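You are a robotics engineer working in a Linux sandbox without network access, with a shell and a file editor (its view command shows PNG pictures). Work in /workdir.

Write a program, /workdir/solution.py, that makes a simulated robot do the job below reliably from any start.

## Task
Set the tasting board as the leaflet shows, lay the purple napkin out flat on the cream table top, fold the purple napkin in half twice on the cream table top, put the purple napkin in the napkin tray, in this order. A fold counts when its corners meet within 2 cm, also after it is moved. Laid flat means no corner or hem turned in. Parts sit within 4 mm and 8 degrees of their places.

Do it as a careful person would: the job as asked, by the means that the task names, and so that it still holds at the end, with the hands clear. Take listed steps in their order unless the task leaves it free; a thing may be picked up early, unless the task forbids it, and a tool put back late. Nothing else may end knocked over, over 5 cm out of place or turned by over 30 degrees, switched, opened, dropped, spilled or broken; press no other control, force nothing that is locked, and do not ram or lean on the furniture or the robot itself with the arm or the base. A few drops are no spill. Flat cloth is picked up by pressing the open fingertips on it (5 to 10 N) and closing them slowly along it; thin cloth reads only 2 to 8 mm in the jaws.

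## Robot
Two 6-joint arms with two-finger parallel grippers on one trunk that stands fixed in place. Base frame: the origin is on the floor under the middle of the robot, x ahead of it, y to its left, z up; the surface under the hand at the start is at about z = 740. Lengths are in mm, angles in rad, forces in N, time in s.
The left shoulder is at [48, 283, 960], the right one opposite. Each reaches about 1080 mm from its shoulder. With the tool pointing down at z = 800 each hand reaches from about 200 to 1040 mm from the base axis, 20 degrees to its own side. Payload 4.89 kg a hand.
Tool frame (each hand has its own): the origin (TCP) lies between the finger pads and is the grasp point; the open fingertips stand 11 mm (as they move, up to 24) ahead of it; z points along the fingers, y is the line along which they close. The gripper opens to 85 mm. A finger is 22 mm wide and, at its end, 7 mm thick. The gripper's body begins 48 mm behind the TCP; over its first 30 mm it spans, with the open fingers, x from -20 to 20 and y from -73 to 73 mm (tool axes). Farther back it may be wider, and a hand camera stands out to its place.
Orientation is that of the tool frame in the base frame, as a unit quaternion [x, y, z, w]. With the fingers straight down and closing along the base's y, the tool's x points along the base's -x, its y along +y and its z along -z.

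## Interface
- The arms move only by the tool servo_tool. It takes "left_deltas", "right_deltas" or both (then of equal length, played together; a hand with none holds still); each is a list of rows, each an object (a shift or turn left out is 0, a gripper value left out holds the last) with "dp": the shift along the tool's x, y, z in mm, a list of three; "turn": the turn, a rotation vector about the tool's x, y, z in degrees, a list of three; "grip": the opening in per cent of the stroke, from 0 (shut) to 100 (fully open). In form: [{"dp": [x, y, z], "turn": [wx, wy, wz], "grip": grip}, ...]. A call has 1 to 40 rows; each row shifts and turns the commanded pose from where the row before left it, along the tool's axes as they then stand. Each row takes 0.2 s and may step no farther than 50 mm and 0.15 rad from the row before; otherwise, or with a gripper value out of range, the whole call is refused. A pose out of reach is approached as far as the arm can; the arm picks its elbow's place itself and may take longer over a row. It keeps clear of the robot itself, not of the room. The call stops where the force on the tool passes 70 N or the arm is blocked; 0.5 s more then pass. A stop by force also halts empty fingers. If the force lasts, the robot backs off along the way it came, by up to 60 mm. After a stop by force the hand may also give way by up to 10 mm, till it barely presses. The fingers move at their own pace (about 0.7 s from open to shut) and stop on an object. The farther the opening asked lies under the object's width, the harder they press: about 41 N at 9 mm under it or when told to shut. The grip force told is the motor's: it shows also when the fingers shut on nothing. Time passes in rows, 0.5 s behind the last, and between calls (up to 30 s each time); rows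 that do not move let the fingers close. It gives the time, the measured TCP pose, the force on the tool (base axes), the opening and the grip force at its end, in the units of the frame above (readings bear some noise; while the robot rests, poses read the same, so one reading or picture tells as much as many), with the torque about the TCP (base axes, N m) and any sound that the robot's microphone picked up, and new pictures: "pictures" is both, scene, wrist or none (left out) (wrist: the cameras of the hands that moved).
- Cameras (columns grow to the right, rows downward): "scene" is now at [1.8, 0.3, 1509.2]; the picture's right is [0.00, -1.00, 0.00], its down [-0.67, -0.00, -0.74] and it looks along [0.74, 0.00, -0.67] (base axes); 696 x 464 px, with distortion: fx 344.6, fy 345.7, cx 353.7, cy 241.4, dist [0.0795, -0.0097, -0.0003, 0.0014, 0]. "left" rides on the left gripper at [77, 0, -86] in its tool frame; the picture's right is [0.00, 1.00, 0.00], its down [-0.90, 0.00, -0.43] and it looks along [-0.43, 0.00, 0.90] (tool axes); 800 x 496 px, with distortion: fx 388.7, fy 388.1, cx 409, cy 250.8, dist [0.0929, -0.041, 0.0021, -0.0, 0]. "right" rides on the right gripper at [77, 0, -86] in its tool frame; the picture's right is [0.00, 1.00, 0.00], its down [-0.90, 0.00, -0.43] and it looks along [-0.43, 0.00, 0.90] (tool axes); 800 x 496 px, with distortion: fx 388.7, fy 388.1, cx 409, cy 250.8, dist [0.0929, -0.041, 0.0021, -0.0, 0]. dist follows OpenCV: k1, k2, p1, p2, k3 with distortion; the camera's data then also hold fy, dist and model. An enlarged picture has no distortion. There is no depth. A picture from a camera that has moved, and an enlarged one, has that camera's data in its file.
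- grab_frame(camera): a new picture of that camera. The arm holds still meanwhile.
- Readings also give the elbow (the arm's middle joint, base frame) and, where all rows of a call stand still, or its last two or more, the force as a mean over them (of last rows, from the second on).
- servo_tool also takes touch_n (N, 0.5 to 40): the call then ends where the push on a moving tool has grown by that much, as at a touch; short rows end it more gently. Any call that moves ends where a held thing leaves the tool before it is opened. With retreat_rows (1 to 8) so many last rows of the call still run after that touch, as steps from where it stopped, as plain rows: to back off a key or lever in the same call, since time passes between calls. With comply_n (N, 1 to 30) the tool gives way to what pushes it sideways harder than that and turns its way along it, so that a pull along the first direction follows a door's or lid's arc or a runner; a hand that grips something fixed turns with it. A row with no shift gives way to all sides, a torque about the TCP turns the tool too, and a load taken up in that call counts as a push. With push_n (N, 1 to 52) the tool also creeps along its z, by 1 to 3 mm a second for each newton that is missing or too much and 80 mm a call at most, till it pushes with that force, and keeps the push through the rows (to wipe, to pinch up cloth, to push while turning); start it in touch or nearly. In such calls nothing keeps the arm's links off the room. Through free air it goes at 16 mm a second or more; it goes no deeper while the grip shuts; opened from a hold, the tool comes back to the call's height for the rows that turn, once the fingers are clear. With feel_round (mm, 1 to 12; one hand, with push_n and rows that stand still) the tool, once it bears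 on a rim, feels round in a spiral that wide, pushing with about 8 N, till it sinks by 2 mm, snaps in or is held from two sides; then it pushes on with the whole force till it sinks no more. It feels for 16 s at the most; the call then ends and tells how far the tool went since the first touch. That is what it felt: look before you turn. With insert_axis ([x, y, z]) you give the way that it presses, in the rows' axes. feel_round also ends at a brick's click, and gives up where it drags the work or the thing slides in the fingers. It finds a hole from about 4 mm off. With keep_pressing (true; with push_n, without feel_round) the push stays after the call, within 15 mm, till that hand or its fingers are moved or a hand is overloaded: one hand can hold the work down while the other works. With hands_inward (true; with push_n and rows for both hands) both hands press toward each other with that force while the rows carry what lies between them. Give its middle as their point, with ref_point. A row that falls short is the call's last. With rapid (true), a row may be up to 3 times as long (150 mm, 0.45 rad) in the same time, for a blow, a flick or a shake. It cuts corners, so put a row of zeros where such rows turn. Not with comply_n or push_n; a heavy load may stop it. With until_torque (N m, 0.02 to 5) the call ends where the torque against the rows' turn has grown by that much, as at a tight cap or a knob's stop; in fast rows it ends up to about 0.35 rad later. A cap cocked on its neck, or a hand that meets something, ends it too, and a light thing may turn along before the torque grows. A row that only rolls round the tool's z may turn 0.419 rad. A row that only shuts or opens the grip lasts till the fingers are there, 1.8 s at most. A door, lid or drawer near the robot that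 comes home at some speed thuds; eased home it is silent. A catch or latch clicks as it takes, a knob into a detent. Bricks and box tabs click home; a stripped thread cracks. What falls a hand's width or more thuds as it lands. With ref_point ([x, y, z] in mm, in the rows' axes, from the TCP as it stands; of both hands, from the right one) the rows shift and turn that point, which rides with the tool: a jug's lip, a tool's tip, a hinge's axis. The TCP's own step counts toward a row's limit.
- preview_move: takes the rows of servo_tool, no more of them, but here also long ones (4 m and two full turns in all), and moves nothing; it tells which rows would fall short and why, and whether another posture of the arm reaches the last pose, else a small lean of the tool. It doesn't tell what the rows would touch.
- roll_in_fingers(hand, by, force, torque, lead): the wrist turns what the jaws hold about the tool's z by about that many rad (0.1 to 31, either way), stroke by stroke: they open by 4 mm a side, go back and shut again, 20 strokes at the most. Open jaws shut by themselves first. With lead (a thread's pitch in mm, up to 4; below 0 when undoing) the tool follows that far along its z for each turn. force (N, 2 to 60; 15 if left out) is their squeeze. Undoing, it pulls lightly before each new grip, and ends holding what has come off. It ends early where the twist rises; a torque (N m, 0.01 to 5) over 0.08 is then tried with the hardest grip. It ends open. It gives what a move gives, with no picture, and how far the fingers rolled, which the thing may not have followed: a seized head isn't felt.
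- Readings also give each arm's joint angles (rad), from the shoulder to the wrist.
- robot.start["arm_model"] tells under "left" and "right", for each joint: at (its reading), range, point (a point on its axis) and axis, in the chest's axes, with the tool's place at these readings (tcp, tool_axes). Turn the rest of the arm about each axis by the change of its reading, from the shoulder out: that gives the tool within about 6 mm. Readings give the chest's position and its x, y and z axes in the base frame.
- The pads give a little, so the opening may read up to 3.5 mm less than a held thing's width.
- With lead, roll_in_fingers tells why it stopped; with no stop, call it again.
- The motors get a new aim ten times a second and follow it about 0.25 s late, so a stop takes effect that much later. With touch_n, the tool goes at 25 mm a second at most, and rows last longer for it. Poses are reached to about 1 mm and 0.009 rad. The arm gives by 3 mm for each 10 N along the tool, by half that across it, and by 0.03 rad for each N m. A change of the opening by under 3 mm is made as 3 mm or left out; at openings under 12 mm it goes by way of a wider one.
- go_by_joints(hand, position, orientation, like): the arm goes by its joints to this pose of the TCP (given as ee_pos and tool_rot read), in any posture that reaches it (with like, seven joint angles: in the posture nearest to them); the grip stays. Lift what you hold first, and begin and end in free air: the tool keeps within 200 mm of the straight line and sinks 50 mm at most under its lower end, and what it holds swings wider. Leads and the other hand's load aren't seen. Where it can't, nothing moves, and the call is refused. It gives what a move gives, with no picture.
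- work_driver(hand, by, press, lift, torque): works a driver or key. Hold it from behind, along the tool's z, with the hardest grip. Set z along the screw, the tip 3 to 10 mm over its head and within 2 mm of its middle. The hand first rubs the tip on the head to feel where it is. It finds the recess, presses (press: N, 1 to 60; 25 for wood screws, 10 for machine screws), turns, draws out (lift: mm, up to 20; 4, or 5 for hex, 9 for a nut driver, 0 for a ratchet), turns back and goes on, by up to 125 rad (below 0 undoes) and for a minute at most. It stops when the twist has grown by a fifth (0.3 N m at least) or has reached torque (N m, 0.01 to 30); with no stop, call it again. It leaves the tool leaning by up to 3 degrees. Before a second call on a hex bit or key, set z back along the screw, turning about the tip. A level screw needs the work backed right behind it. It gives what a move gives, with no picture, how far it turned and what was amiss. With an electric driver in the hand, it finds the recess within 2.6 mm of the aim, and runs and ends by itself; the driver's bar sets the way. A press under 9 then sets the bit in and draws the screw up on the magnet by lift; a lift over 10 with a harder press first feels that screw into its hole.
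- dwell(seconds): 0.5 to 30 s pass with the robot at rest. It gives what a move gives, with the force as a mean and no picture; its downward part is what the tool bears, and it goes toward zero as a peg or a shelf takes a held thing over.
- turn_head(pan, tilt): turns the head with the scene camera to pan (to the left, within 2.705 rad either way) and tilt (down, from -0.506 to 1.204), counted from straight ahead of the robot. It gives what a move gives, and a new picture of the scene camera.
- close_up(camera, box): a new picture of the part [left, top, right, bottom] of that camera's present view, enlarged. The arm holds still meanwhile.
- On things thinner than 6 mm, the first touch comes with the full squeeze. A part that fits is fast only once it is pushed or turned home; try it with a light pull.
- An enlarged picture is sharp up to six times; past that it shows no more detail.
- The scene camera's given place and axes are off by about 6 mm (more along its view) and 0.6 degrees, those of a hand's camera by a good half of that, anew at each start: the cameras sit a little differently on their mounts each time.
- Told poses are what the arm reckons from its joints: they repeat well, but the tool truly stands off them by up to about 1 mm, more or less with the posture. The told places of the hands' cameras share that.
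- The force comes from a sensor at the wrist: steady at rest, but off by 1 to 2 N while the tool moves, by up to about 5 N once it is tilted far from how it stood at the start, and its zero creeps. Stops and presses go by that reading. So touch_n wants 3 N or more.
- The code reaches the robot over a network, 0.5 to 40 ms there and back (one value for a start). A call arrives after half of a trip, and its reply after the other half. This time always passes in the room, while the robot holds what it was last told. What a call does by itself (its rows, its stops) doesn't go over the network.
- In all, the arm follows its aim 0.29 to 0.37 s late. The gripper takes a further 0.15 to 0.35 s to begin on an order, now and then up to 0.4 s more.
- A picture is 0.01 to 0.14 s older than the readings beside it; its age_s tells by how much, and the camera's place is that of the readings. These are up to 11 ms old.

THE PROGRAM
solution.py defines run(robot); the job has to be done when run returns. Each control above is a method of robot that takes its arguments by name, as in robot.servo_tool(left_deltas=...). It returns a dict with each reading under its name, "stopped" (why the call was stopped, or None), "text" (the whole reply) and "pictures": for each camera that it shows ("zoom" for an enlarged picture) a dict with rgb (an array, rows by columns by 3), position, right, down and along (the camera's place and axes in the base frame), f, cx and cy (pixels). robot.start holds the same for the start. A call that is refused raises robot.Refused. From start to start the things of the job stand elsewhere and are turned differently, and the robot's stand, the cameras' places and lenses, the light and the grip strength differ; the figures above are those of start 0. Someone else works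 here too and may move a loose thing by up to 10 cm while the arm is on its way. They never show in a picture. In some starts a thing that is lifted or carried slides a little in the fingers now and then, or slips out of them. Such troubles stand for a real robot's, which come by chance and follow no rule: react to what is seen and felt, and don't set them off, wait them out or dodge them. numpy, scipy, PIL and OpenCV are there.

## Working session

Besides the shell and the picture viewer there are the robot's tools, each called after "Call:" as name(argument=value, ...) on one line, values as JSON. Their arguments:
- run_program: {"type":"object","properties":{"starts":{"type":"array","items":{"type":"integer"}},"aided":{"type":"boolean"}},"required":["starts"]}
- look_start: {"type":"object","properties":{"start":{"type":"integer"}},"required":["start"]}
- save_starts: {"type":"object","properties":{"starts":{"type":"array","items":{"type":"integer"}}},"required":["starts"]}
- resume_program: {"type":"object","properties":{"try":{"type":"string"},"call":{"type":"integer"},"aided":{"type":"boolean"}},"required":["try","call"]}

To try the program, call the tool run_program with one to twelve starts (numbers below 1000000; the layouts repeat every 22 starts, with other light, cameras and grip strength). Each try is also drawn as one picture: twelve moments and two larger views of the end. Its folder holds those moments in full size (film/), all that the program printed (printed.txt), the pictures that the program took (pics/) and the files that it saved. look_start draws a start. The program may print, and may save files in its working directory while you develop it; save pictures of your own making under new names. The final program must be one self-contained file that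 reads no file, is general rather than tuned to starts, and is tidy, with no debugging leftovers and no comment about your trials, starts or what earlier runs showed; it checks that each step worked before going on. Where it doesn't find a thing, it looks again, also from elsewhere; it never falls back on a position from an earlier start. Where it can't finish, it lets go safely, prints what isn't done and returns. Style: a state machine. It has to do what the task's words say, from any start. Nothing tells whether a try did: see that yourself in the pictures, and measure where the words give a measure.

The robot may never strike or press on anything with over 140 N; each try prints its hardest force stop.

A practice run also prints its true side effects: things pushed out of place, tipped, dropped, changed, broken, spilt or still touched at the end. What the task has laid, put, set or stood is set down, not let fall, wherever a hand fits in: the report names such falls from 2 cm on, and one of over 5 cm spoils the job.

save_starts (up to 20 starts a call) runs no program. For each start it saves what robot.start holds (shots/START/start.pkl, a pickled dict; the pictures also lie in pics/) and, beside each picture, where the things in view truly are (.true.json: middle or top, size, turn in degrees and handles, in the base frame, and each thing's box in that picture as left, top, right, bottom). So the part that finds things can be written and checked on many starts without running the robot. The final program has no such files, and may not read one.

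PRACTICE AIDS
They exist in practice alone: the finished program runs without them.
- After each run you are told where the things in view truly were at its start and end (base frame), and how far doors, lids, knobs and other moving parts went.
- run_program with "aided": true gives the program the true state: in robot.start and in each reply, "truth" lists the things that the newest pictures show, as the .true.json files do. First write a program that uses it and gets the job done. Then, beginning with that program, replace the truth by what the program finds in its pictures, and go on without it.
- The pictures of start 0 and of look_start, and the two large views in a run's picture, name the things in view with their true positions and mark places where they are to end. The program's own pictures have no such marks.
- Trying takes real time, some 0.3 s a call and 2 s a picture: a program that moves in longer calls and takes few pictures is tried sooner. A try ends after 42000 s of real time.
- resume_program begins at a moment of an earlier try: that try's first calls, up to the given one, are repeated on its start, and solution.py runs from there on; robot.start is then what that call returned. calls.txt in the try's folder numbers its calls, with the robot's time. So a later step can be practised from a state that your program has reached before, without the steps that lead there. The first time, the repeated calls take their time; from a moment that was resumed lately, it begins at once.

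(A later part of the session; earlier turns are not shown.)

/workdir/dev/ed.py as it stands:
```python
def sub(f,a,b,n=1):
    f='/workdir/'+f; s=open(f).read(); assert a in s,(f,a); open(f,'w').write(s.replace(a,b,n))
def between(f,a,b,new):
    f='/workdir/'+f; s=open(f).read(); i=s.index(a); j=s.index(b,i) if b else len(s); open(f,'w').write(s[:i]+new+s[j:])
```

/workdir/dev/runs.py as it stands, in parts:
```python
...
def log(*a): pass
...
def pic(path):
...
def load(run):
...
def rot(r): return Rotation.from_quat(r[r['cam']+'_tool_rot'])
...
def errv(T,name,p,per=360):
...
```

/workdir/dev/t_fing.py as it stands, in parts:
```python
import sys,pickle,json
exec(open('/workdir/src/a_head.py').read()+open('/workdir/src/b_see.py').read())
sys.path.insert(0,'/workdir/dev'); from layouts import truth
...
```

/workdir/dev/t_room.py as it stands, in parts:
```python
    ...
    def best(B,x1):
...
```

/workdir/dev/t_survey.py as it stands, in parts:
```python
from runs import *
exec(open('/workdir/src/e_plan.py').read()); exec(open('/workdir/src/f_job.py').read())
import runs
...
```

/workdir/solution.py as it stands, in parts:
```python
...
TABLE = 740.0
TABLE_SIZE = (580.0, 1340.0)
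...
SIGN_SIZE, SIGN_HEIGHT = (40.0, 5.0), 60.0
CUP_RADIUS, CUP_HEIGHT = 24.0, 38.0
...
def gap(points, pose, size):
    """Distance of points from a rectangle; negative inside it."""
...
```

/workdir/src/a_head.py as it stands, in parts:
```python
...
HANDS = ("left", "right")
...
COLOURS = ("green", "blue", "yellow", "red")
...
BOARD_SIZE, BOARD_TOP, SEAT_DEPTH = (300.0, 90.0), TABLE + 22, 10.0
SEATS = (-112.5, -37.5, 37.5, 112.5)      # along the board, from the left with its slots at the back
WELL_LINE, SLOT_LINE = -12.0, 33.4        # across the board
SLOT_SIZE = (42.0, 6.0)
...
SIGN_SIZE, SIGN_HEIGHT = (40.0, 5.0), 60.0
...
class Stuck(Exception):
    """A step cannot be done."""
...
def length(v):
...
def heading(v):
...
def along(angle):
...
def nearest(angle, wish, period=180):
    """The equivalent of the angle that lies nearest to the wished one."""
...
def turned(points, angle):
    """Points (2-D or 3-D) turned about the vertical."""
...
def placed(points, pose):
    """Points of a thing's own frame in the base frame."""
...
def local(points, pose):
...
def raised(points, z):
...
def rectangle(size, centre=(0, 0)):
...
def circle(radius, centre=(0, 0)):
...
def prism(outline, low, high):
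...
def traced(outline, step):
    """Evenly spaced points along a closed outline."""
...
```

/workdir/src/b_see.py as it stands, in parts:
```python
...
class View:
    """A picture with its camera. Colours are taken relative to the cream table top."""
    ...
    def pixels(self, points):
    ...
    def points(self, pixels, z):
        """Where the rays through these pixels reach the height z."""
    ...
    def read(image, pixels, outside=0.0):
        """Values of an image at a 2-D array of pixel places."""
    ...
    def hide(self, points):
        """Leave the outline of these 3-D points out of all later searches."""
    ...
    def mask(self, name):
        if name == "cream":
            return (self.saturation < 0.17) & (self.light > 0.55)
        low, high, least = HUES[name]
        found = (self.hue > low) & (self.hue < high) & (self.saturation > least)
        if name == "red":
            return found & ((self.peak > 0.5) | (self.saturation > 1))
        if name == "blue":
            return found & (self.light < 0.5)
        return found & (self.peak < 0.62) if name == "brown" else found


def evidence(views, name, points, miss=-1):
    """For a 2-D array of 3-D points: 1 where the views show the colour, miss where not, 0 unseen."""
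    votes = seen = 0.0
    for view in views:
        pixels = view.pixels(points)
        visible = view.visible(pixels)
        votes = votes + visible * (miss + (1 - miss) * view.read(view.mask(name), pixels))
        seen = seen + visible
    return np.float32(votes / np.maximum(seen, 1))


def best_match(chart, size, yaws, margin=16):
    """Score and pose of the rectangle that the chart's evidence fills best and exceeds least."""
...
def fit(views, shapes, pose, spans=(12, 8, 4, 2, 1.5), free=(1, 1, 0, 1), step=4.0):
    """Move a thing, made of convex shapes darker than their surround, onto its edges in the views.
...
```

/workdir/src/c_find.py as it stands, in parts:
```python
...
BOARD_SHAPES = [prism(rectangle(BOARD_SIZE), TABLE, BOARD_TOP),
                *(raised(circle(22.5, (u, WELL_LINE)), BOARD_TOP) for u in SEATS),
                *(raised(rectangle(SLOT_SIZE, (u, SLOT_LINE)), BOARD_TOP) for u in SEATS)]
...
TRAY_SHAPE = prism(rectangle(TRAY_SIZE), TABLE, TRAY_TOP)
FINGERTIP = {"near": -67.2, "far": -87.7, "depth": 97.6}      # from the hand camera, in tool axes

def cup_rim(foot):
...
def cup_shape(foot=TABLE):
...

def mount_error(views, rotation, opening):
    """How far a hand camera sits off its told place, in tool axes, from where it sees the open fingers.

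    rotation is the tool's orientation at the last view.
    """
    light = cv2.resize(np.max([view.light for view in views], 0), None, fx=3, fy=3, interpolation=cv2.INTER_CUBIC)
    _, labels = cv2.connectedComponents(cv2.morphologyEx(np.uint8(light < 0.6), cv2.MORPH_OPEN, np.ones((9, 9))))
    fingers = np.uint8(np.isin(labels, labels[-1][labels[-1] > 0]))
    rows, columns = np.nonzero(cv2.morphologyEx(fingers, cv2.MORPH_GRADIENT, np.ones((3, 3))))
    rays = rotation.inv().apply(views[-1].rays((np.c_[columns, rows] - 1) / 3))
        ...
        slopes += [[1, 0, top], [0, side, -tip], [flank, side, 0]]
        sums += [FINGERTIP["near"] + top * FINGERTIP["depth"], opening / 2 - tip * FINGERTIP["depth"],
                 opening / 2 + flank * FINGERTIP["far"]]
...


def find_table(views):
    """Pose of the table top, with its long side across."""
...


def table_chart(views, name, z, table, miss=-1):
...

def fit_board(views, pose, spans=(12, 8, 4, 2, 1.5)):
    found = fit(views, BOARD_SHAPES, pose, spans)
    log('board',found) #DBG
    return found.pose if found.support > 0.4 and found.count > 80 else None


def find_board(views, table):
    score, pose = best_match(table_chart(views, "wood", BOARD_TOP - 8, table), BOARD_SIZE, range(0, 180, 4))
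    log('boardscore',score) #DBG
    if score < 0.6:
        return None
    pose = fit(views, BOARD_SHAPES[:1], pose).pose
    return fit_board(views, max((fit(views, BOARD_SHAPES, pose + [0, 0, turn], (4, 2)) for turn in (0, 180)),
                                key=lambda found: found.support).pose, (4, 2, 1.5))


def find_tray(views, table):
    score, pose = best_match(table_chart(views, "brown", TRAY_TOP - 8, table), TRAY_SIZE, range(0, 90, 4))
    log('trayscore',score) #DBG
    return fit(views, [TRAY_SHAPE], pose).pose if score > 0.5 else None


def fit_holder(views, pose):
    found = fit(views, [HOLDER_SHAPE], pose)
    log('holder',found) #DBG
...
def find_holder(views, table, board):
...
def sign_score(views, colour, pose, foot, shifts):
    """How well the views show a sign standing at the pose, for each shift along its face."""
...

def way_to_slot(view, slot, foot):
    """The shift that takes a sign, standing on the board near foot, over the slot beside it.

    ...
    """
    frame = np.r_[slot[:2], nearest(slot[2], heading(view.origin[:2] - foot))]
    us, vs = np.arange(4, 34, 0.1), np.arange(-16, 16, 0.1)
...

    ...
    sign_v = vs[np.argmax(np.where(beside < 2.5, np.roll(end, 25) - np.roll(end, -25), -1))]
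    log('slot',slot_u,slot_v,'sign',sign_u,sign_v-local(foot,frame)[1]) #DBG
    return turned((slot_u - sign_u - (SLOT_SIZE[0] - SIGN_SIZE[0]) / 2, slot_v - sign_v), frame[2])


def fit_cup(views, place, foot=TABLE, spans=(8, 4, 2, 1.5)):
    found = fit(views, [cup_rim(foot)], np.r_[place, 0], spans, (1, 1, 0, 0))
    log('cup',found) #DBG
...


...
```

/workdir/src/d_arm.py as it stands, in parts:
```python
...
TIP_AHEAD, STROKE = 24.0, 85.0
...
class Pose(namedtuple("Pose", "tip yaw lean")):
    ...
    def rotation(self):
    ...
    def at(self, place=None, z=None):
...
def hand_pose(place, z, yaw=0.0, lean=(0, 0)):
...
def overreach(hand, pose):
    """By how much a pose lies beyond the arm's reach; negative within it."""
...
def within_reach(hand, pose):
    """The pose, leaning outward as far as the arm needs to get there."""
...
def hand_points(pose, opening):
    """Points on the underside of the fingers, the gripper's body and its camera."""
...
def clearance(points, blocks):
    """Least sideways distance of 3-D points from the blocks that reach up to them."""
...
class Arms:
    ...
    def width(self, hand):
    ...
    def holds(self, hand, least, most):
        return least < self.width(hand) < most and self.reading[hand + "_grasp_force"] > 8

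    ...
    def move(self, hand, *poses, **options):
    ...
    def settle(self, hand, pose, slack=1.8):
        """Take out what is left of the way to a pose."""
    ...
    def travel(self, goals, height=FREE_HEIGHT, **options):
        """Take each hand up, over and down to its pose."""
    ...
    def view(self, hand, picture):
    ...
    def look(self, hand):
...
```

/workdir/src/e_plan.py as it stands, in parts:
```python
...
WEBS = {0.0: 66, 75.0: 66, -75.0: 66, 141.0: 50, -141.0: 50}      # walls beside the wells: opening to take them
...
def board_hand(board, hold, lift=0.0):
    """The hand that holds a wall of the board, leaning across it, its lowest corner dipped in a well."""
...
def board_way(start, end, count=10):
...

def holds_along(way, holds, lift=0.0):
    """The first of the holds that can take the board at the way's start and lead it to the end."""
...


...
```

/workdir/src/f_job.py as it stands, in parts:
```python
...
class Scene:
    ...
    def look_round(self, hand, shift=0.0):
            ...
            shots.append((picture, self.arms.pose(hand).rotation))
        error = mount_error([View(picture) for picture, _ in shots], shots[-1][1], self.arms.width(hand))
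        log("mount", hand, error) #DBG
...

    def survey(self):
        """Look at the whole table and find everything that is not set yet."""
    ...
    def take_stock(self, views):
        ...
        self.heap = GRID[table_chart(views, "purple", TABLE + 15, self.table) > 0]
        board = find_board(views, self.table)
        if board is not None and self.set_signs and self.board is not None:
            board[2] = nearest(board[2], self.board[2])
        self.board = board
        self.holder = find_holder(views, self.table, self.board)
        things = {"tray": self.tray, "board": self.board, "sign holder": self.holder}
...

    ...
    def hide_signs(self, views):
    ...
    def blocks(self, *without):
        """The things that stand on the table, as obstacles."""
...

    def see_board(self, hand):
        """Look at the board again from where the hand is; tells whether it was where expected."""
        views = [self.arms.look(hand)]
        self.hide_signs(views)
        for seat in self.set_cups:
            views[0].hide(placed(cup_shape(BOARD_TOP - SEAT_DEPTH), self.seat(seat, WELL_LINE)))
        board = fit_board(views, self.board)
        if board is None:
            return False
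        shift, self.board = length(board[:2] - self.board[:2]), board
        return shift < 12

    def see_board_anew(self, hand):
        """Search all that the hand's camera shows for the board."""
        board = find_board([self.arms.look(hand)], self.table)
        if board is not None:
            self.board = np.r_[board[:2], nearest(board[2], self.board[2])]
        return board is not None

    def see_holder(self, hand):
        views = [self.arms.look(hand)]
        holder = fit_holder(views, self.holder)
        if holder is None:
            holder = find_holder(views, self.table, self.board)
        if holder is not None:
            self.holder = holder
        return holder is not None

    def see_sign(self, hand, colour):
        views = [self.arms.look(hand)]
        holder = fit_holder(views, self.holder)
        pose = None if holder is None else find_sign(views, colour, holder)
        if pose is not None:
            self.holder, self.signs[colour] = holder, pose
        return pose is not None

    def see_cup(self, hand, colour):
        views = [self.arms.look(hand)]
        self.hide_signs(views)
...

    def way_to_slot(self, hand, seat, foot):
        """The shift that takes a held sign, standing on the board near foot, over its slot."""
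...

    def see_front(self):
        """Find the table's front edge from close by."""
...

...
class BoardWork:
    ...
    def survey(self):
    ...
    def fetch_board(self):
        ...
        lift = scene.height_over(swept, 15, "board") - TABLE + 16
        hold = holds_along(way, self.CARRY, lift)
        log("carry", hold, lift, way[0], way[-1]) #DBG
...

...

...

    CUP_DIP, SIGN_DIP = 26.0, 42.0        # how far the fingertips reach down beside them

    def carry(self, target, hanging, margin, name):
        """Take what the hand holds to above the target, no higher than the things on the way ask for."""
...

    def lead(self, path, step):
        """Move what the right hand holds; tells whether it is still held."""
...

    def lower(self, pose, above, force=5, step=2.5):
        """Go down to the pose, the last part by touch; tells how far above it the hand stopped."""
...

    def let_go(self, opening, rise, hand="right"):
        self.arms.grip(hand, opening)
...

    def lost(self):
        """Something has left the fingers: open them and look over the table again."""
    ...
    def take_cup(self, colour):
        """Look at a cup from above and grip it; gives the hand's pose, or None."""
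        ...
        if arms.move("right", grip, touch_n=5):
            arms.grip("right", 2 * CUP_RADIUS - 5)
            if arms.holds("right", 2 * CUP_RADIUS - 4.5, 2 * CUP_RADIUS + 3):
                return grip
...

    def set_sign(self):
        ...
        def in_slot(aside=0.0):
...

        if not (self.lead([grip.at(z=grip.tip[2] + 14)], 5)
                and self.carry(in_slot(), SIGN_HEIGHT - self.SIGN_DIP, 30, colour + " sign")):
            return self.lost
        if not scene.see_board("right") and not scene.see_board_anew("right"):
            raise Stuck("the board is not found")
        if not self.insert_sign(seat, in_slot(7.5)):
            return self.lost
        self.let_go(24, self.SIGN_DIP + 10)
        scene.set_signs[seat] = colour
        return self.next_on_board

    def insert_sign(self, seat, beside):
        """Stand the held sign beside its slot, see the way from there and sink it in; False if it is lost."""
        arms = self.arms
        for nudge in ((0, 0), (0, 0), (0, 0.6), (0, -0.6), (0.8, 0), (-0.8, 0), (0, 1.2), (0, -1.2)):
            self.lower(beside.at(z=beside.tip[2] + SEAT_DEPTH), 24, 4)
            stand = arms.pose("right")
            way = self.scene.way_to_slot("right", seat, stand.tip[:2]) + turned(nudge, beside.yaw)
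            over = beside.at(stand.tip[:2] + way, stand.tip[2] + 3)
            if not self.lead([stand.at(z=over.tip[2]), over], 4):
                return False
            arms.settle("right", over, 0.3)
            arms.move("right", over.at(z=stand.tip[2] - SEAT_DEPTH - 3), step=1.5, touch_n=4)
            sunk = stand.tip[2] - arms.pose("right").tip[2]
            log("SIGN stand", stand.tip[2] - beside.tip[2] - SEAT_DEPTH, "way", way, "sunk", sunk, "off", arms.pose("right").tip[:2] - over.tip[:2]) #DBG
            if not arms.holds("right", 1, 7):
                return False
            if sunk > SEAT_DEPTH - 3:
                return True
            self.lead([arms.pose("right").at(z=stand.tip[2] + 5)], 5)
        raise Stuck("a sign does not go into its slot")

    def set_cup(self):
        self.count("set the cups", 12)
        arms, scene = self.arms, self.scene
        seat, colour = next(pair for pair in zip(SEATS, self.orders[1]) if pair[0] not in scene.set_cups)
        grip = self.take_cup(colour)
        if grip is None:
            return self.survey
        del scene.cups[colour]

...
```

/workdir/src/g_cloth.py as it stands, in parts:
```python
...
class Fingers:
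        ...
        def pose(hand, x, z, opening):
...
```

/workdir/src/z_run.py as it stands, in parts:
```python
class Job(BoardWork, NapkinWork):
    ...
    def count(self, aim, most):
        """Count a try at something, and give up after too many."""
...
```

```bash
cd /workdir/dev; cat > t1.py <<'E'
from runs import *
import re
for d in sorted(glob.glob('/workdir/runs/023_*')):
  run=os.path.basename(d); R=load(run); L=open(d+'/log.txt').read()
  for h in HANDS:
    m=np.array([float(x) for x in re.search(r'mount %s \[(.*?)\]'%h,L).group(1).split()])
    r=[r for r in R if r['cam']==h][2]; p=pic(r['file']); ro=rot(r)
    told=ro.inv().apply(np.array(p['position'])-r[h+'_ee_pos']); ax=ro.inv().apply(p['along'])
    E=[]
    for r in R:
      if r['cam']!=h or r['n']>70: continue
      T=[t for t in r['truth'] if 'board' in t['name'] and 'centre' in t]
      if not T: continue
      t=T[0]; v=View(pic(r['file'])); q=np.array([*t['centre'][:2],t['yaw']],float)
      f=fit([v],BOARD_SHAPES,q,(20,12,8,4,2,1.5),free=(1,1,1,1))
      if f.count<250 or f.support<.8: continue
      dd=np.r_[f.pose[:2]-q[:2],f.pose[3]]; ray=np.r_[q[:2],762]-v.origin
      E.append((length(ray),*(v.axes@dd)))
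    E=sorted(E)
    print(run[9:],h,'told',told,np.round(ax,3).tolist(),'f',p['f'],'| est cam axes',v.axes@rot(r if r['cam']==h else [r for r in R if r['cam']==h and r['n']<=70][-1]).apply(m) if 0 else np.array([m[1],-.9*m[0]-.43*m[2],-.43*m[0]+.9*m[2]]),'| true',-np.array(E[0][1:]) if E else None,'at %.0f'%E[0][0] if E else '',flush=True)
E
python3 t1.py
```

```text
0 left told [ 76.7  -0.3 -85.8] [-0.432, 0.0, 0.902] f 388.7 | est cam axes [ 2.9 -5.3  7.2] | true [ 3.7 -5.1  2.3] at 249
0 right told [ 76.3  -0.5 -87.7] [-0.432, -0.0, 0.902] f 388.7 | est cam axes [-1.2  1.5 -5.5] | true [-0.3  2.7 -8.6] at 246
142 left told [ 76.6  -0.3 -85.6] [-0.432, 0.0, 0.902] f 388.7 | est cam axes [ 0.7 -4.5 -2.8] | true [ 1.4 -3.8 -5.6] at 228
142 right told [ 76.3  -0.1 -87.3] [-0.432, 0.001, 0.902] f 388.7 | est cam axes [ 2.6 -1.2 -1.6] | true [ 2.9 -3.1 -3.5] at 236
168 left told [ 77.1  -0.2 -85.7] [-0.431, -0.001, 0.902] f 388.7 | est cam axes [ 1.8 -1.2 -0.2] | true [ 4.3  1.8 -8.2] at 513
168 right told [ 77.   -0.8 -87.7] [-0.431, 0.001, 0.902] f 388.7 | est cam axes [ 2.1 -0.1 -3.2] | true [ 4.   0.8 -6. ] at 250
191 left told [ 76.7   0.2 -85.7] [-0.431, -0.002, 0.902] f 388.7 | est cam axes [ 2.2  0.8 -1.2] | true [ 0.5  0.4 -4.9] at 441
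191 right told [ 76.8   0.4 -87.3] [-0.431, -0.001, 0.902] f 388.7 | est cam axes [ 0.  -2.4  6.8] | true [-0.9 -0.9  4.9] at 289
221 left told [ 76.6  -0.2 -85.9] [-0.429, 0.001, 0.903] f 388.7 | est cam axes [ 2.4  3.5 -3.8] | true [ 3.2  2.7 -6.8] at 523
221 right told [ 76.8  -0.2 -87.6] [-0.43, 0.001, 0.903] f 388.7 | est cam axes [ 2.9 -2.3 -3.4] | true [ 3.5 -2.8 -5.8] at 216
24 left told [ 77.2  -0.4 -85.7] [-0.43, -0.001, 0.903] f 388.7 | est cam axes [-0.7  3.1  7.8] | true [-1.1  5.   3.8] at 241
24 right told [ 76.9  -0.4 -87.7] [-0.431, -0.0, 0.902] f 388.7 | est cam axes [ 0.  -0.4 -2.5] | true [ 1.4  0.3 -5.8] at 248
271 left told [ 76.3   0.  -85.6] [-0.431, 0.001, 0.903] f 388.7 | est cam axes [ 1.3 -0.8 -5.3] | true [  3.3  -0.5 -10.4] at 514
271 right told [ 76.3   0.5 -88.2] [-0.431, 0.001, 0.902] f 388.7 | est cam axes [-1.1  0.5  4.8] | true [-1.2  1.4  2.1] at 239
31 left told [ 77.3   0.1 -85.7] [-0.429, -0.001, 0.903] f 388.7 | est cam axes [-0.2  2.7  2.2] | true [ 0.5  3.5 -2.5] at 520
31 right told [ 77.4  -0.2 -87.7] [-0.429, 0.0, 0.903] f 388.7 | est cam axes [-0.3 -1.4  7.1] | true [0.3 0.1 4.6] at 245
41 left told [ 73.   -0.2 -77.3] [-0.428, -0.0, 0.904] f 388.7 | est cam axes [-0.1 -2.9 -7.6] | true [  1.4   0.6 -20.1] at 221
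41 right told [ 76.7  -0.3 -87.5] [-0.429, -0.001, 0.903] f 388.7 | est cam axes [-2.6  2.3 -0.2] | true [-5.4  2.  -0.3] at 539
47 left told [ 76.5   0.3 -85.8] [-0.428, 0.001, 0.904] f 388.7 | est cam axes [-2.4 -4.2 -1.4] | true [  2.1  -7.2 -11.4] at 620
47 right told [ 76.7   0.  -87.6] [-0.429, 0.001, 0.904] f 388.7 | est cam axes [ 0.2  2.7 -0.9] | true [ 0.6  5.6 -4.3] at 250
70 left told [ 76.6   0.1 -85.8] [-0.429, -0.003, 0.904] f 388.7 | est cam axes [2.4 1.4 1.1] | true [ 8.9  1.8 -7.3] at 657
70 right told [ 76.3   0.1 -87.6] [-0.429, -0.002, 0.903] f 388.7 | est cam axes [-3.2  2.1 -1.8] | true [-1.6  2.3 -7.4] at 486
94 left told [ 77.3   0.2 -85.9] [-0.429, -0.002, 0.903] f 388.7 | est cam axes [ 1.4 -2.3  5.1] | true [ 2.  -1.4  3.2] at 253
94 right told [ 77.1  -0.3 -87.4] [-0.429, -0.0, 0.904] f 388.7 | est cam axes [-1.7  0.8 -2.2] | true [-1.   1.3 -3.7] at 230
```

```bash
cd /workdir/dev; python3 - <<'E'
from ed import *
sub('src/c_find.py','FINGERTIP = {"near": -67.2, "far": -87.7, "depth": 97.6}      # from the hand camera, in tool axes',
 'FINGERTIP = {"near": 11.1, "far": -9.4, "ahead": 8.9}      # the edges that the hand camera sees, in tool axes')
between('src/c_find.py','def mount_error','    light = cv2.resize','''def mount_error(views, tool, rotation, opening):
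    """How far a hand camera sits off its told place, in tool axes, from where it sees the open fingers.

    tool and rotation are the tool's place and orientation at the last view.
    """
''')
between('src/c_find.py','        sums += [FINGERTIP','def find_table','''        sums += [FINGERTIP["near"] + top * FINGERTIP["ahead"], opening / 2 - tip * FINGERTIP["ahead"],
                 opening / 2 + flank * FINGERTIP["far"]]
    place = np.linalg.lstsq(np.array(slopes), np.array(sums), rcond=None)[0]
    error = place - rotation.inv().apply(views[-1].origin - tool)
    return error if abs(np.array(slopes) @ place - sums).max() < 1.0 and length(error) < 28 else None


''')
sub('src/f_job.py','shots[-1][1], self.arms.width(hand))','self.arms.reading[hand + "_ee_pos"],\n                            shots[-1][1], self.arms.width(hand))')
between('src/c_find.py','def fit_board','def find_tray','''def fit_board(views, pose, spans=(12, 8, 4, 2, 1.5)):
    """Pose of the board near the given one. A single view may misjudge its distance, so that is left free."""
    found = fit(views, BOARD_SHAPES, pose, spans)
    pose = found.pose
    if len(views) == 1:
        found = fit(views, BOARD_SHAPES, pose, (4, 2, 1.5), (1, 1, 1, 1))
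        sight = views[0].axes[2]
        pose = found.pose[:3] - np.r_[sight[:2] / sight[2] * found.pose[3], 0]
    log('board',found,pose) #DBG
    return pose if found.support > 0.45 and found.count > 80 else None


def find_board(views, table):
    chart = np.max([table_chart(views, name, BOARD_TOP - 8, table) for name in ("wood", *COLOURS)], 0)
    score, pose = best_match(chart, BOARD_SIZE, range(0, 180, 4))
    log('boardscore',score) #DBG
    if score < 0.4:
        return None
    pose = fit(views, BOARD_SHAPES[:1], pose).pose
    return fit_board(views, max((fit(views, BOARD_SHAPES, pose + [0, 0, turn], (4, 2)) for turn in (0, 180)),
                                key=lambda found: found.support).pose, (4, 2, 1.5))


''')
sub('src/c_find.py','def way_to_slot(view, slot, foot):\n    """The shift that takes a sign, standing on the board near foot, over the slot beside it.',
 'def way_to_slot(view, slot, foot):\n    """The shift that takes a sign, whose foot hovers just over the board, over the slot beside it.')
sub('src/c_find.py','heading(view.origin[:2] - foot))]','heading(view.origin - foot))]')
between('src/c_find.py',"    log('slot',slot_u",'def fit_cup','''    log('slot',slot_u,slot_v,'sign',sign_u,sign_v-local(foot,frame)[1]) #DBG
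    seen = view.pixels(raised(placed((sign_u, sign_v), frame), BOARD_TOP))
    return placed((slot_u - (SLOT_SIZE[0] - SIGN_SIZE[0]) / 2, slot_v), frame) - view.points(seen, foot[2])[0, :2]


''')
sub('src/d_arm.py','_grasp_force"] > 8','_grasp_force"] > 3')
E
cat > t_chk.py <<'E'
from runs import *
import runs,re
for s in (221,70,94,31,142,168):
    run='023_start%d'%s; R=load(run); L=open('/workdir/runs/'+run+'/log.txt').read()
    orders=eval(re.search(r'leaflet (.*)',L).group(1))
    S=R[-24:-16]
    views=[]
    for h,G in (('left',S[:4]),('right',S[4:])):
        assert all(r['cam']==h for r in G)
        P=[pic(r['file']) for r in G]; e=mount_error([View(p) for p in P],G[-1][h+'_ee_pos'],rot(G[-1]),G[-1][h+'_grip_width'])
        views+=[View(p,rot(r).apply(e)) for p,r in zip(P,G)]
    out=[]; runs.log=lambda *a:out.append(a)
    table=find_table(views); b=find_board(views,table); T=S[4]['truth']
    print(s,'score %.2f'%out[0][1],'supp %.2f'%out[1][1].support,errv(T,'tasting board',b))
    v=views[4]; b1=fit_board([v],b); print('   single',errv(T,'tasting board',b1),out[-1][1])
    dz=out[-1][1].pose[3]
    for seat,col,sc in zip(SEATS,orders[1],orders[0]):
        w=placed((seat,WELL_LINE),b1); f=fit([v],[cup_rim(BOARD_TOP-SEAT_DEPTH)],np.r_[w,0],(8,4,2,1.5),(1,1,1,0))
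        f2=fit([v],[cup_rim(BOARD_TOP-SEAT_DEPTH)],np.r_[w,0],(8,4,2,1.5),(1,1,0,0))
        t=min((t for t in T if 'cup' in t['name']),key=lambda t:length(np.array(t['centre'][:2])-w))
        print('     ',col,f.pose[:2]-w,'%.1f %.2f'%(f.pose[3],f.support),'| fixed',f2.pose[:2]-w,'%.2f'%f2.support,f2.count,'| true',np.array(t['centre'])-[*w,771],t['tilt'],'| rim %.2f'%evidence([v],col,raised(circle(23,w),790)[None],0).mean(),'sign %.2f'%sign_score([v],sc,np.r_[placed((seat,SLOT_LINE),b1),b1[2]],752,np.array([0.]))[0])
E
python3 t_chk.py
```

```text
221 score 0.53 supp 0.80 [-0.8 -2.  -0.2]
   single [-0.4 -1.5 -0.1] Fit(pose=array([ 750.5, -492.5,   79.9,    0.4]), support=np.float64(0.6086956521739131), count=np.int64(506))
      red [ 1.2 -0.1] -1.4 0.46 | fixed [0.5 0.3] 0.46 48 | true [1.3 4.4 0. ] 0 | rim 0.37 sign 0.22
      green [3.7 0.2] -5.4 0.50 | fixed [1.1 1.5] 0.48 48 | true [1.1 0.5 0. ] 0 | rim 0.91 sign 0.75
      blue [ 4.1 -2.7] -7.2 0.58 | fixed [0.9 0.7] 0.46 48 | true [-0.  -0.3  0. ] 0 | rim 0.50 sign 0.20
      yellow [ 1.5 -2.4] -4.1 0.42 | fixed [-1.  -3.6] 0.40 48 | true [ 1.8 -1.1  0. ] 0 | rim 0.36 sign 0.49
70 score 0.60 supp 0.82 [-2.2  1.1 -0.9]
   single [-2.7  1.1 -0.9] Fit(pose=array([ 638.8, -599. ,  270.1,   -1. ]), support=np.float64(0.5849802371541502), count=np.int64(506))
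      red [-0.4 -3. ] -8.8 0.77 | fixed [-1.9 -3.5] 0.54 48 | true [ 2.  -3.5  0. ] 0 | rim 0.39 sign -0.47
      green [2.5 0.1] -8.9 0.42 | fixed [3.2 0.4] 0.35 48 | true [ 2.8 -0.5  0. ] 0 | rim 0.81 sign 0.31
      blue [ 2.4 -1.7] -8.2 0.52 | fixed [ 0.1 -1.3] 0.48 48 | true [ 3.6 -0.5  0. ] 0 | rim 0.56 sign -0.13
      yellow [ 2.7 -1.3] -5.4 0.40 | fixed [-0.6  0.7] 0.52 48 | true [ 4.4 -0.5  0. ] 0 | rim 0.80 sign -0.04
94 score 0.63 supp 0.79 [-1.8 -2.8 -0.5]
   single [-1.3 -2.8 -0.5] Fit(pose=array([ 639.3, -506.8,   89.5,    0.9]), support=np.float64(0.5711462450592886), count=np.int64(506))
      red [ 2.7 -1.8] -0.9 0.56 | fixed [ 2.6 -1.5] 0.56 48 | true [2.2 3.4 0. ] 0 | rim 0.99 sign -0.10
      green [3.7 4.1] -9.6 0.58 | fixed [-1.6  3.4] 0.54 48 | true [1.6 3.4 5. ] 16 | rim 0.33 sign 1.25
      blue [ 3.4 -1.8] -10.6 0.58 | fixed [ 2.1 -1.8] 0.44 48 | true [0.9 0.4 0. ] 0 | rim 0.63 sign 0.52
      yellow [ 0.3 -1.2] -3.1 0.38 | fixed [-0.6 -2.5] 0.50 48 | true [2.3 1.4 0. ] 0 | rim 1.00 sign 1.18
31 score 0.51 supp 0.81 [-2.2 -1.1 -0.2]
   single [-1.7 -1.1 -0.2] Fit(pose=array([ 640.9, -505.1,  269.8,    0.9]), support=np.float64(0.5207920792079208), count=np.int64(505))
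      red [-1.2 -2.5] -4.7 0.58 | fixed [-1.8 -4.1] 0.67 48 | true [ 2.2 -1.5  0. ] 0 | rim 0.46 sign -0.39
      green [ 2.7 -0.1] -10.3 0.48 | fixed [ 2.  -0.3] 0.38 48 | true [1.5 0.5 0. ] 0 | rim 1.00 sign 0.15
      blue [-0.2 -1.2] -11.2 0.56 | fixed [1.  0.1] 0.38 48 | true [0.8 1.5 0. ] 0 | rim 0.76 sign -0.21
      yellow [ 0.  -3.9] -4.4 0.56 | fixed [-1.7 -0.9] 0.60 48 | true [2.2 1.5 0. ] 0 | rim 1.00 sign 0.18
142 score 0.59 supp 0.78 [-0.1 -3.8  0.1]
   single [ 0.8 -3.9 -0.2] Fit(pose=array([ 641.5, -407.9,   89.8,    0.7]), support=np.float64(0.6297029702970297), count=np.int64(505))
      red [-0.9  2.9] -1.8 0.54 | fixed [-1.8  4.2] 0.69 48 | true [0.6 6.4 0. ] 0 | rim 0.37 sign 1.31
      green [0.7 3.7] -0.8 0.48 | fixed [0.5 3.5] 0.48 48 | true [0.3 4.4 4. ] 15 | rim 0.27 sign 1.35
      blue [2.8 0.4] -8.2 0.56 | fixed [ 1.1 -2.4] 0.46 48 | true [0.1 2.4 0. ] 0 | rim 0.79 sign 0.89
      yellow [1.3 2.8] -3.4 0.48 | fixed [1.  1.2] 0.46 48 | true [-0.1  1.4  0. ] 0 | rim 0.85 sign 0.68
168 score 0.52 supp 0.79 [-3.1 -3.2 -0.3]
   single [-2.3 -2.7 -0.4] Fit(pose=array([ 639.9, -506.7,  269.6,    1.7]), support=np.float64(0.5434782608695652), count=np.int64(506))
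      red [-2.  -0.8] -7.1 0.52 | fixed [-2.3  1.2] 0.40 48 | true [0.6 1.1 0. ] 0 | rim 0.61 sign -0.39
      green [ 1.9 -0.4] -9.6 0.46 | fixed [ 1.2 -0.5] 0.35 48 | true [2.1 2.1 0. ] 0 | rim 0.90 sign -0.48
      blue [-0.  -1.4] -9.4 0.56 | fixed [-0.9  1.4] 0.46 48 | true [1.5 2.1 0. ] 0 | rim 0.75 sign -0.37
      yellow [-1.2 -1.4] -2.4 0.58 | fixed [-1.5 -0.6] 0.60 48 | true [3.  5.1 0. ] 0 | rim 0.93 sign -0.26
```

```bash
cd /workdir/dev; python3 - <<'E'
from ed import *
sub('src/b_see.py','''def evidence(views''','''    def shows(self, name, points, slack):
        """The share of these 3-D points that have the colour within so many mm of them."""
        size = 2 * int(slack * self.focal[0] / length(points.mean(0) - self.origin)) + 1
        pixels = self.pixels(points)[None]
        visible = self.visible(pixels)
        return self.read(cv2.dilate(np.uint8(self.mask(name)), np.ones((size, size))), pixels)[visible].sum() / max(visible.sum(), 1)


def evidence(views''')
sub('src/b_see.py','''if name == "brown" else found


    def shows''','''if name == "brown" else found

    def shows''')

# scene
between('src/f_job.py','        board = find_board(views, self.table)\n        if board is not None and self.set_signs','        self.holder = find_holder(views, self.table, self.board)','''        self.board = find_board(views, self.table)
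''')
between('src/f_job.py','    def see_board(self, hand):','    def see_holder','''    def see_board(self, hand):
        """Look at the board again from where the hand is; tells whether it was where expected."""
        views = [self.arms.look(hand)]
        self.hide_signs(views)
        for seat in self.set_cups:
            views[0].hide(placed(cup_shape(BOARD_TOP - SEAT_DEPTH), self.seat(seat, WELL_LINE)))
        board = fit_board(views, self.board)
        if board is None:
            return False
        shift, self.board = length(board[:2] - self.board[:2]), board
        return shift < 12

    def search_board(self):
        """Look for the board from higher up, past what the right hand holds."""
        views = []
        for shift in ((0, 0), (70, 130), (70, -130)):
            self.arms.travel({"right": within_reach("right", hand_pose(self.board[:2] + shift, TABLE + 250))}, step=28)
            views.append(self.arms.look("right"))
            views[-1].hide(prism(circle(32), -32, 45) + self.arms.pose("right").tip)
        board = find_board(views, self.table)
        if board is None:
            raise Stuck("the board is not found")
        self.board = board

    def missing_parts(self):
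        """Look down on the board; gives the seats whose sign, and those whose cup, is not seen in its place."""
        foot = BOARD_TOP - SEAT_DEPTH
        above = hand_pose(self.board[:2] - [30, 0], TABLE + 200, nearest(self.board[2] + 90, 0))
        self.arms.travel({"right": within_reach("right", above)}, grip=STROKE)
        self.see_board("right")
        view = self.arms.look("right")
        tops = ((self.set_signs, SLOT_LINE, raised(traced(rectangle((34, 1)), 2), foot + SIGN_HEIGHT)),
                (self.set_cups, WELL_LINE, cup_rim(foot)))
        log("CHECK", [[round(float(view.shows(colour, placed(top, self.seat(seat, line)), 4)),2) for seat, colour in parts.items()] for parts, line, top in tops]) #DBG
        return [[seat for seat, colour in parts.items() if view.shows(colour, placed(top, self.seat(seat, line)), 4) < 0.6]
                for parts, line, top in tops]

''')
between('src/f_job.py','    def way_to_slot(self','    def see_front','')

between('src/f_job.py','    def lower(self, pose','    def let_go','''    def lower(self, pose, above, force=4, step=2.5):
        """Go down to the pose, the last part by touch; tells how far above it the hand stopped."""
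        start = pose.at(z=min(pose.tip[2] + above, self.arms.pose("right").tip[2]))
        self.arms.move("right", start, step=15)
        self.arms.settle("right", start, 0.4)
        self.arms.move("right", pose.at(z=pose.tip[2] - 4), step=step, touch_n=force)
        return self.arms.pose("right").tip[2] - pose.tip[2]

    def sink(self, seated, nudges):
        """Let the held part down at the pose, then at small shifts from it, until it sinks into its seat."""
        for nudge in nudges:
            short = self.lower(seated.at(seated.tip[:2] + turned(nudge, seated.yaw)), SEAT_DEPTH + 3, step=1.5)
            log("SINK", nudge, short, self.arms.pose("right").tip[:2] - seated.tip[:2]) #DBG
            if short < 3:
                return True
            if not self.lead([self.arms.pose("right").at(z=seated.tip[2] + SEAT_DEPTH + 3)], 5):
                break
        return False

    def feel_top(self, beside):
        """Touch the board's top with the held part, which may have slid in the fingers, and rise a little.

        Gives the hand's height at which the part is seated.
        """
        self.lower(beside.at(z=beside.tip[2] + SEAT_DEPTH), 24)
        z = self.arms.pose("right").tip[2]
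        log("TOP", z - beside.tip[2] - SEAT_DEPTH) #DBG
        self.arms.move("right", beside.at(z=z + 3), step=4)
        return z - SEAT_DEPTH

    def over_seat(self, seated, hanging, margin, name):
        """Carry the held part to its seat, wherever the board now is; seated() gives the hand's pose there."""
        for _ in range(3):
            if not self.carry(seated(), hanging, margin, name):
                return False
            if self.scene.see_board("right"):
                return True
            self.scene.search_board()
        raise Stuck("the board cannot be made out")

''')
between('src/f_job.py','        if not (self.lead([grip.at(z=grip.tip[2] + 14)], 5)',None,'''        if not (self.lead([grip.at(z=grip.tip[2] + 14)], 5)
                and self.over_seat(in_slot, SIGN_HEIGHT - self.SIGN_DIP, 30, colour + " sign")
                and self.insert_sign(seat, in_slot(8.0))):
            return self.lost
        self.let_go(24, self.SIGN_DIP + 10)
        scene.set_signs[seat] = colour
        return self.next_on_board

    def insert_sign(self, seat, beside):
        """Hold the sign beside its slot, see the way from there and sink it in; False if it is lost."""
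        arms, scene = self.arms, self.scene
        for nudges in (((0, 0), (0, 0.7), (0, -0.7)), ((0, 0), (0.9, 0), (-0.9, 0)), ((0, 0), (0, 1.4), (0, -1.4))):
            z = self.feel_top(beside)
            view, tip = arms.look("right"), arms.pose("right").tip
            way = way_to_slot(view, scene.seat(seat, SLOT_LINE), raised(tip, BOARD_TOP + tip[2] - z - SEAT_DEPTH))
            if arms.holds("right", 1, 7) and self.sink(beside.at(tip[:2] + way, z), nudges):
                return True
            if not arms.holds("right", 1, 7):
                return False
        raise Stuck("a sign does not go into its slot")

    def set_cup(self):
        self.count("set the cups", 12)
        scene = self.scene
        seat, colour = next(pair for pair in zip(SEATS, self.orders[1]) if pair[0] not in scene.set_cups)
        grip = self.take_cup(colour)
        if grip is None:
            return self.survey
        del scene.cups[colour]

        def in_well():
            well = scene.seat(seat, WELL_LINE)
            yaw = nearest(well[2] + 90, 0)
            return hand_pose(well[:2], grip.tip[2] + BOARD_TOP - SEAT_DEPTH - TABLE, yaw, turned(grip.lean, yaw - grip.yaw))

        if not (self.over_seat(in_well, CUP_HEIGHT - self.CUP_DIP, 45, colour + " cup") and self.insert_cup(in_well())):
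            return self.lost
        self.let_go(60, self.CUP_DIP + 15)
        scene.set_cups[seat] = colour
        return self.next_on_board

    def insert_cup(self, seated):
        """Let the cup down into its well, feeling for it if it meets the rim; False if it is lost."""
        short = self.lower(seated, SEAT_DEPTH + 22, step=3)
        log("CUP short", short) #DBG
        if short < 3:
            return True
        if not self.lead([seated.at(z=seated.tip[2] + short + SEAT_DEPTH + 3)], 5):
            return False
        z = self.feel_top(seated.at(seated.tip[:2] + turned((0, 7), seated.yaw)))
        nudges = [(0, 0), *(1.5 * along(np.arange(90, 450, 60))), *(2.8 * along(np.arange(0, 360, 45)))]
        if self.sink(seated.at(z=z), nudges) or not self.arms.holds("right", *self.CUP_WIDTH):
            return self.arms.holds("right", *self.CUP_WIDTH)
        raise Stuck("a cup does not go into its well")

    def check_board(self):
        scene = self.scene
        scene.survey()
        signs, cups = scene.missing_parts()
        if not (signs or cups):
            self.done.add(SET)
            return self.make_room
        self.count("set the board", 3)
        for parts, seats in ((scene.set_signs, signs), (scene.set_cups, cups)):
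            for seat in seats:
                del parts[seat]
        return self.survey
''')
sub('src/f_job.py','''    CUP_DIP, SIGN_DIP = 26.0, 42.0        # how far the fingertips reach down beside them
''','''    CUP_DIP, SIGN_DIP = 26.0, 42.0        # how far the fingertips reach down beside them
    CUP_WIDTH = (2 * CUP_RADIUS - 4.5, 2 * CUP_RADIUS + 3)
''')
sub('src/f_job.py','''arms.grip("right", 2 * CUP_RADIUS - 5)
            if arms.holds("right", 2 * CUP_RADIUS - 4.5, 2 * CUP_RADIUS + 3):''','''arms.grip("right", 2 * CUP_RADIUS - 6.5)
            if arms.holds("right", *self.CUP_WIDTH):''')

between('src/e_plan.py','def holds_along',None,'''def holds_along(way, holds, blocks, lift=0.0):
    """The first of the holds that can take the board at the way's start and lead it to the end."""
    for hold in holds:
        if (all(overreach(hold.hand, board_hand(board, hold, height)) < -3
                for board, height in ((way[0], max(lift, 25)), (way[-1], max(lift, 25)), (way[len(way) // 2], lift)))
                and all(clearance(hand_points(board_hand(board, hold), WEBS[hold.web]), blocks) > 6
                        for board in (way[[0, -1]] if lift else way))):
            return hold
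    return None


def board_room(board, blocks, table):
    """Least distances of the board from the blocks and from the table's edges."""
    outline = placed(traced(rectangle(BOARD_SIZE), 10), board)
    inside = min(gap(block.pose[:2], board, BOARD_SIZE) - block.radius for block in blocks)
    return np.array([min(clearance(raised(outline, TABLE), blocks), inside), -gap(outline, table, TABLE_SIZE).max()])


def plan_slide(board, blocks, table, carry, holds):
    """A hold and a straight way that slide the board to where the carrying hold reaches it best."""
    def cost(pose):
        return (max(min(overreach(hold.hand, board_hand(pose, hold, 90)) for hold in carry), -12)
                + 0.04 * length(pose[:2] - board[:2]) + 0.15 * abs(pose[2] - board[2]))

    steps = product(range(-140, 21, 20), range(-240, 81, 20), range(-50, 51, 10))
    margins, now = np.minimum(board_room(board, blocks, table) - 3, (22, 14)), cost(board)
    for end in sorted((board + step for step in steps), key=cost):
        if cost(end) > now - 5:
            break
        way = board_way(board, end)
        if all((board_room(pose, blocks, table) > margins).all() for pose in way[::-1]):
            hold = holds_along(way, holds, blocks)
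            if hold:
                return hold, way
    return None
''')
sub('src/f_job.py','holds_along(way, self.CARRY, lift)','holds_along(way, self.CARRY, scene.blocks("board"), lift)')
E
cat mock.py; cat t_survey.py
```

```text
"""dry run: kinematic robot, synthetic sights"""
import sys,pickle,os
os.chdir('/tmp'); exec(open('/workdir/solution.py').read())
from runs import load,pic
import layouts
class Robot:
    class Refused(Exception): pass
    def __init__(s):
        s.start=pickle.load(open('/workdir/shots/17/start.pkl','rb')); s.L=dict(s.start); s.t=0; s.worst=-99
    def servo_tool(s,**k):
        L=s.L=dict(s.L,stopped=None,text='',pictures={})
        for h in HANDS:
            for r in k.get(h+'_deltas',[]):
                R=Rotation.from_quat(L[h+'_tool_rot']); dp=np.array(r.get('dp',[0,0,0.])); tn=np.radians(r.get('turn',[0,0,0.]))
                assert length(dp)<=50 and length(tn)<=.15,(dp,tn)
                L[h+'_ee_pos']=np.array(L[h+'_ee_pos'])+R.apply(dp); L[h+'_tool_rot']=(R*Rotation.from_rotvec(tn)).as_quat()
                if 'grip' in r:
                    assert 0<=r['grip']<=100; L[h+'_grip_width']=max(r['grip']*.85,HOLD[0]); L[h+'_grasp_force']=30*(r['grip']*.85<HOLD[0])
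                    if abs(r['grip']*.85-43)<.1: L[h+'_grip_width']=47; L[h+'_grasp_force']=20
            if h+'_deltas' in k: assert 1<=len(k[h+'_deltas'])<=40
        s.t+=.5+.2*max(len(k.get(h+'_deltas',[])) for h in HANDS); L['time_s']=s.t
        if 'pictures' in k: L['pictures']=s.start['pictures']
        return L
    def grab_frame(s,camera): return dict(s.L,pictures=s.start['pictures'])
HOLD=[5]
T=layouts.truth(4); P=lambda n:[np.r_[t['centre'][:2],t['yaw']].astype(float) for t in T if t['name']==n and 'centre' in t]
def rectout(c,s,yaw=0): return traced(placed(rectangle(s),np.r_[c,yaw]),1)
def sights(job):
    s=job.scene; l=lambda:s.lane
    o=traced(np.array([[830,l()+60],[680,l()+110],[640,l()],[690,l()-90],[820,l()-50.]]),1); yield o
    yield traced(np.array([[780,l()+60],[597,l()+143],[597,l()-143],[780,l()-50.]]),1)
    yield rectout((700,l()),(290,290)); yield rectout((730,l()),(290,290),2); yield rectout((695,l()),(286,290))
    yield rectout((765,l()),(145,290)); yield rectout((733,l()),(290,145)); yield rectout((693,l()),(290,145)); yield rectout((765,l()),(145,145)); yield rectout((615,l()),(145,145)); yield rectout(s.tray[:2],(145,145),s.tray[2])
def debug_start(job,state):
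    s=job.scene; s.table=np.array([860,-100,0.]); s.tray=P('napkin tray')[0]; s.holder=P('sign holder')[0]; s.board=np.array([642,-600,-90.]); s.heap=rectout((780,-30),(150,150))
    s.cups={c:np.array([700.+60*i,-330]) for i,c in enumerate(COLOURS)}; s.signs={c:np.r_[placed((60*i-90,0),s.holder),s.holder[2]] for i,c in enumerate(COLOURS)}
    job.orders=[COLOURS,COLOURS]; g=sights(job)
    for n in 'see_board see_sign see_cup see_tray survey'.split(): setattr(s,n,lambda *a:True)
    def sh(h): HOLD[0]=16; return True
    def sf(): s.front=570.; HOLD[0]=2
    s.see_holder=sh; s.see_front=sf; s.see_napkin=lambda *a:(job.arms.travel({'left':hand_pose((655,s.lane),1100),'right':job.arms.home('right')},grip=85),next(g))[1]
    return job.next_on_board
def debug_hands(t): pass
r=Robot(); run(r); print(r.t); LOG.close(); os.system("grep -v '^ #' /tmp/log.txt | cut -c1-150 | uniq | tail -%s"%(sys.argv[1] if sys.argv[1:] else 50))
from runs import *
exec(open('/workdir/src/e_plan.py').read()); exec(open('/workdir/src/f_job.py').read())
import runs
LG=[]
def log(*a): LG.append(' '.join('%.2f/%d'%(x.support,x.count) if isinstance(x,Fit) else '%.2f'%x if isinstance(x,(float,np.floating)) else str(x)[:5] for x in a))
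runs.log=log
def survey_views(L):
    views=[]; M={}
    for h in HANDS:
        S=[r for r in L[3:] if r['cam']==h][:4]
        e=mount_error([View(pic(r['file'])) for r in S],rot(S[-1]),S[-1][h+'_grip_width']); M[h]=np.zeros(3) if e is None else e
        views+=[View(pic(r['file']),rot(r).apply(M[h])) for r in S]
    return views,M,S[-1]['truth']
if __name__=='__main__':
  for run in RUNS:
    L=load(run); t0=time.process_time(); views,M,T=survey_views(L)
    s=Scene(None); miss=s.take_stock(views)
    tt=[t['top'] for t in T if t['name']=='cream table top']
    print(run,miss,'tab',s.table[:2]-tt[0][:2],'B',errv(T,'tasting board',s.board),'T',errv(T,'napkin tray',s.tray,90),'H',errv(T,'sign holder',s.holder,180),round(time.process_time()-t0,1))
    print('    S',*[errv(T,'name sign',p,180) for p in s.signs.values()],'C',*[errv(T,'tasting cup',p) for p in s.cups.values()],flush=True); print('     ',*LG); LG.clear()
```

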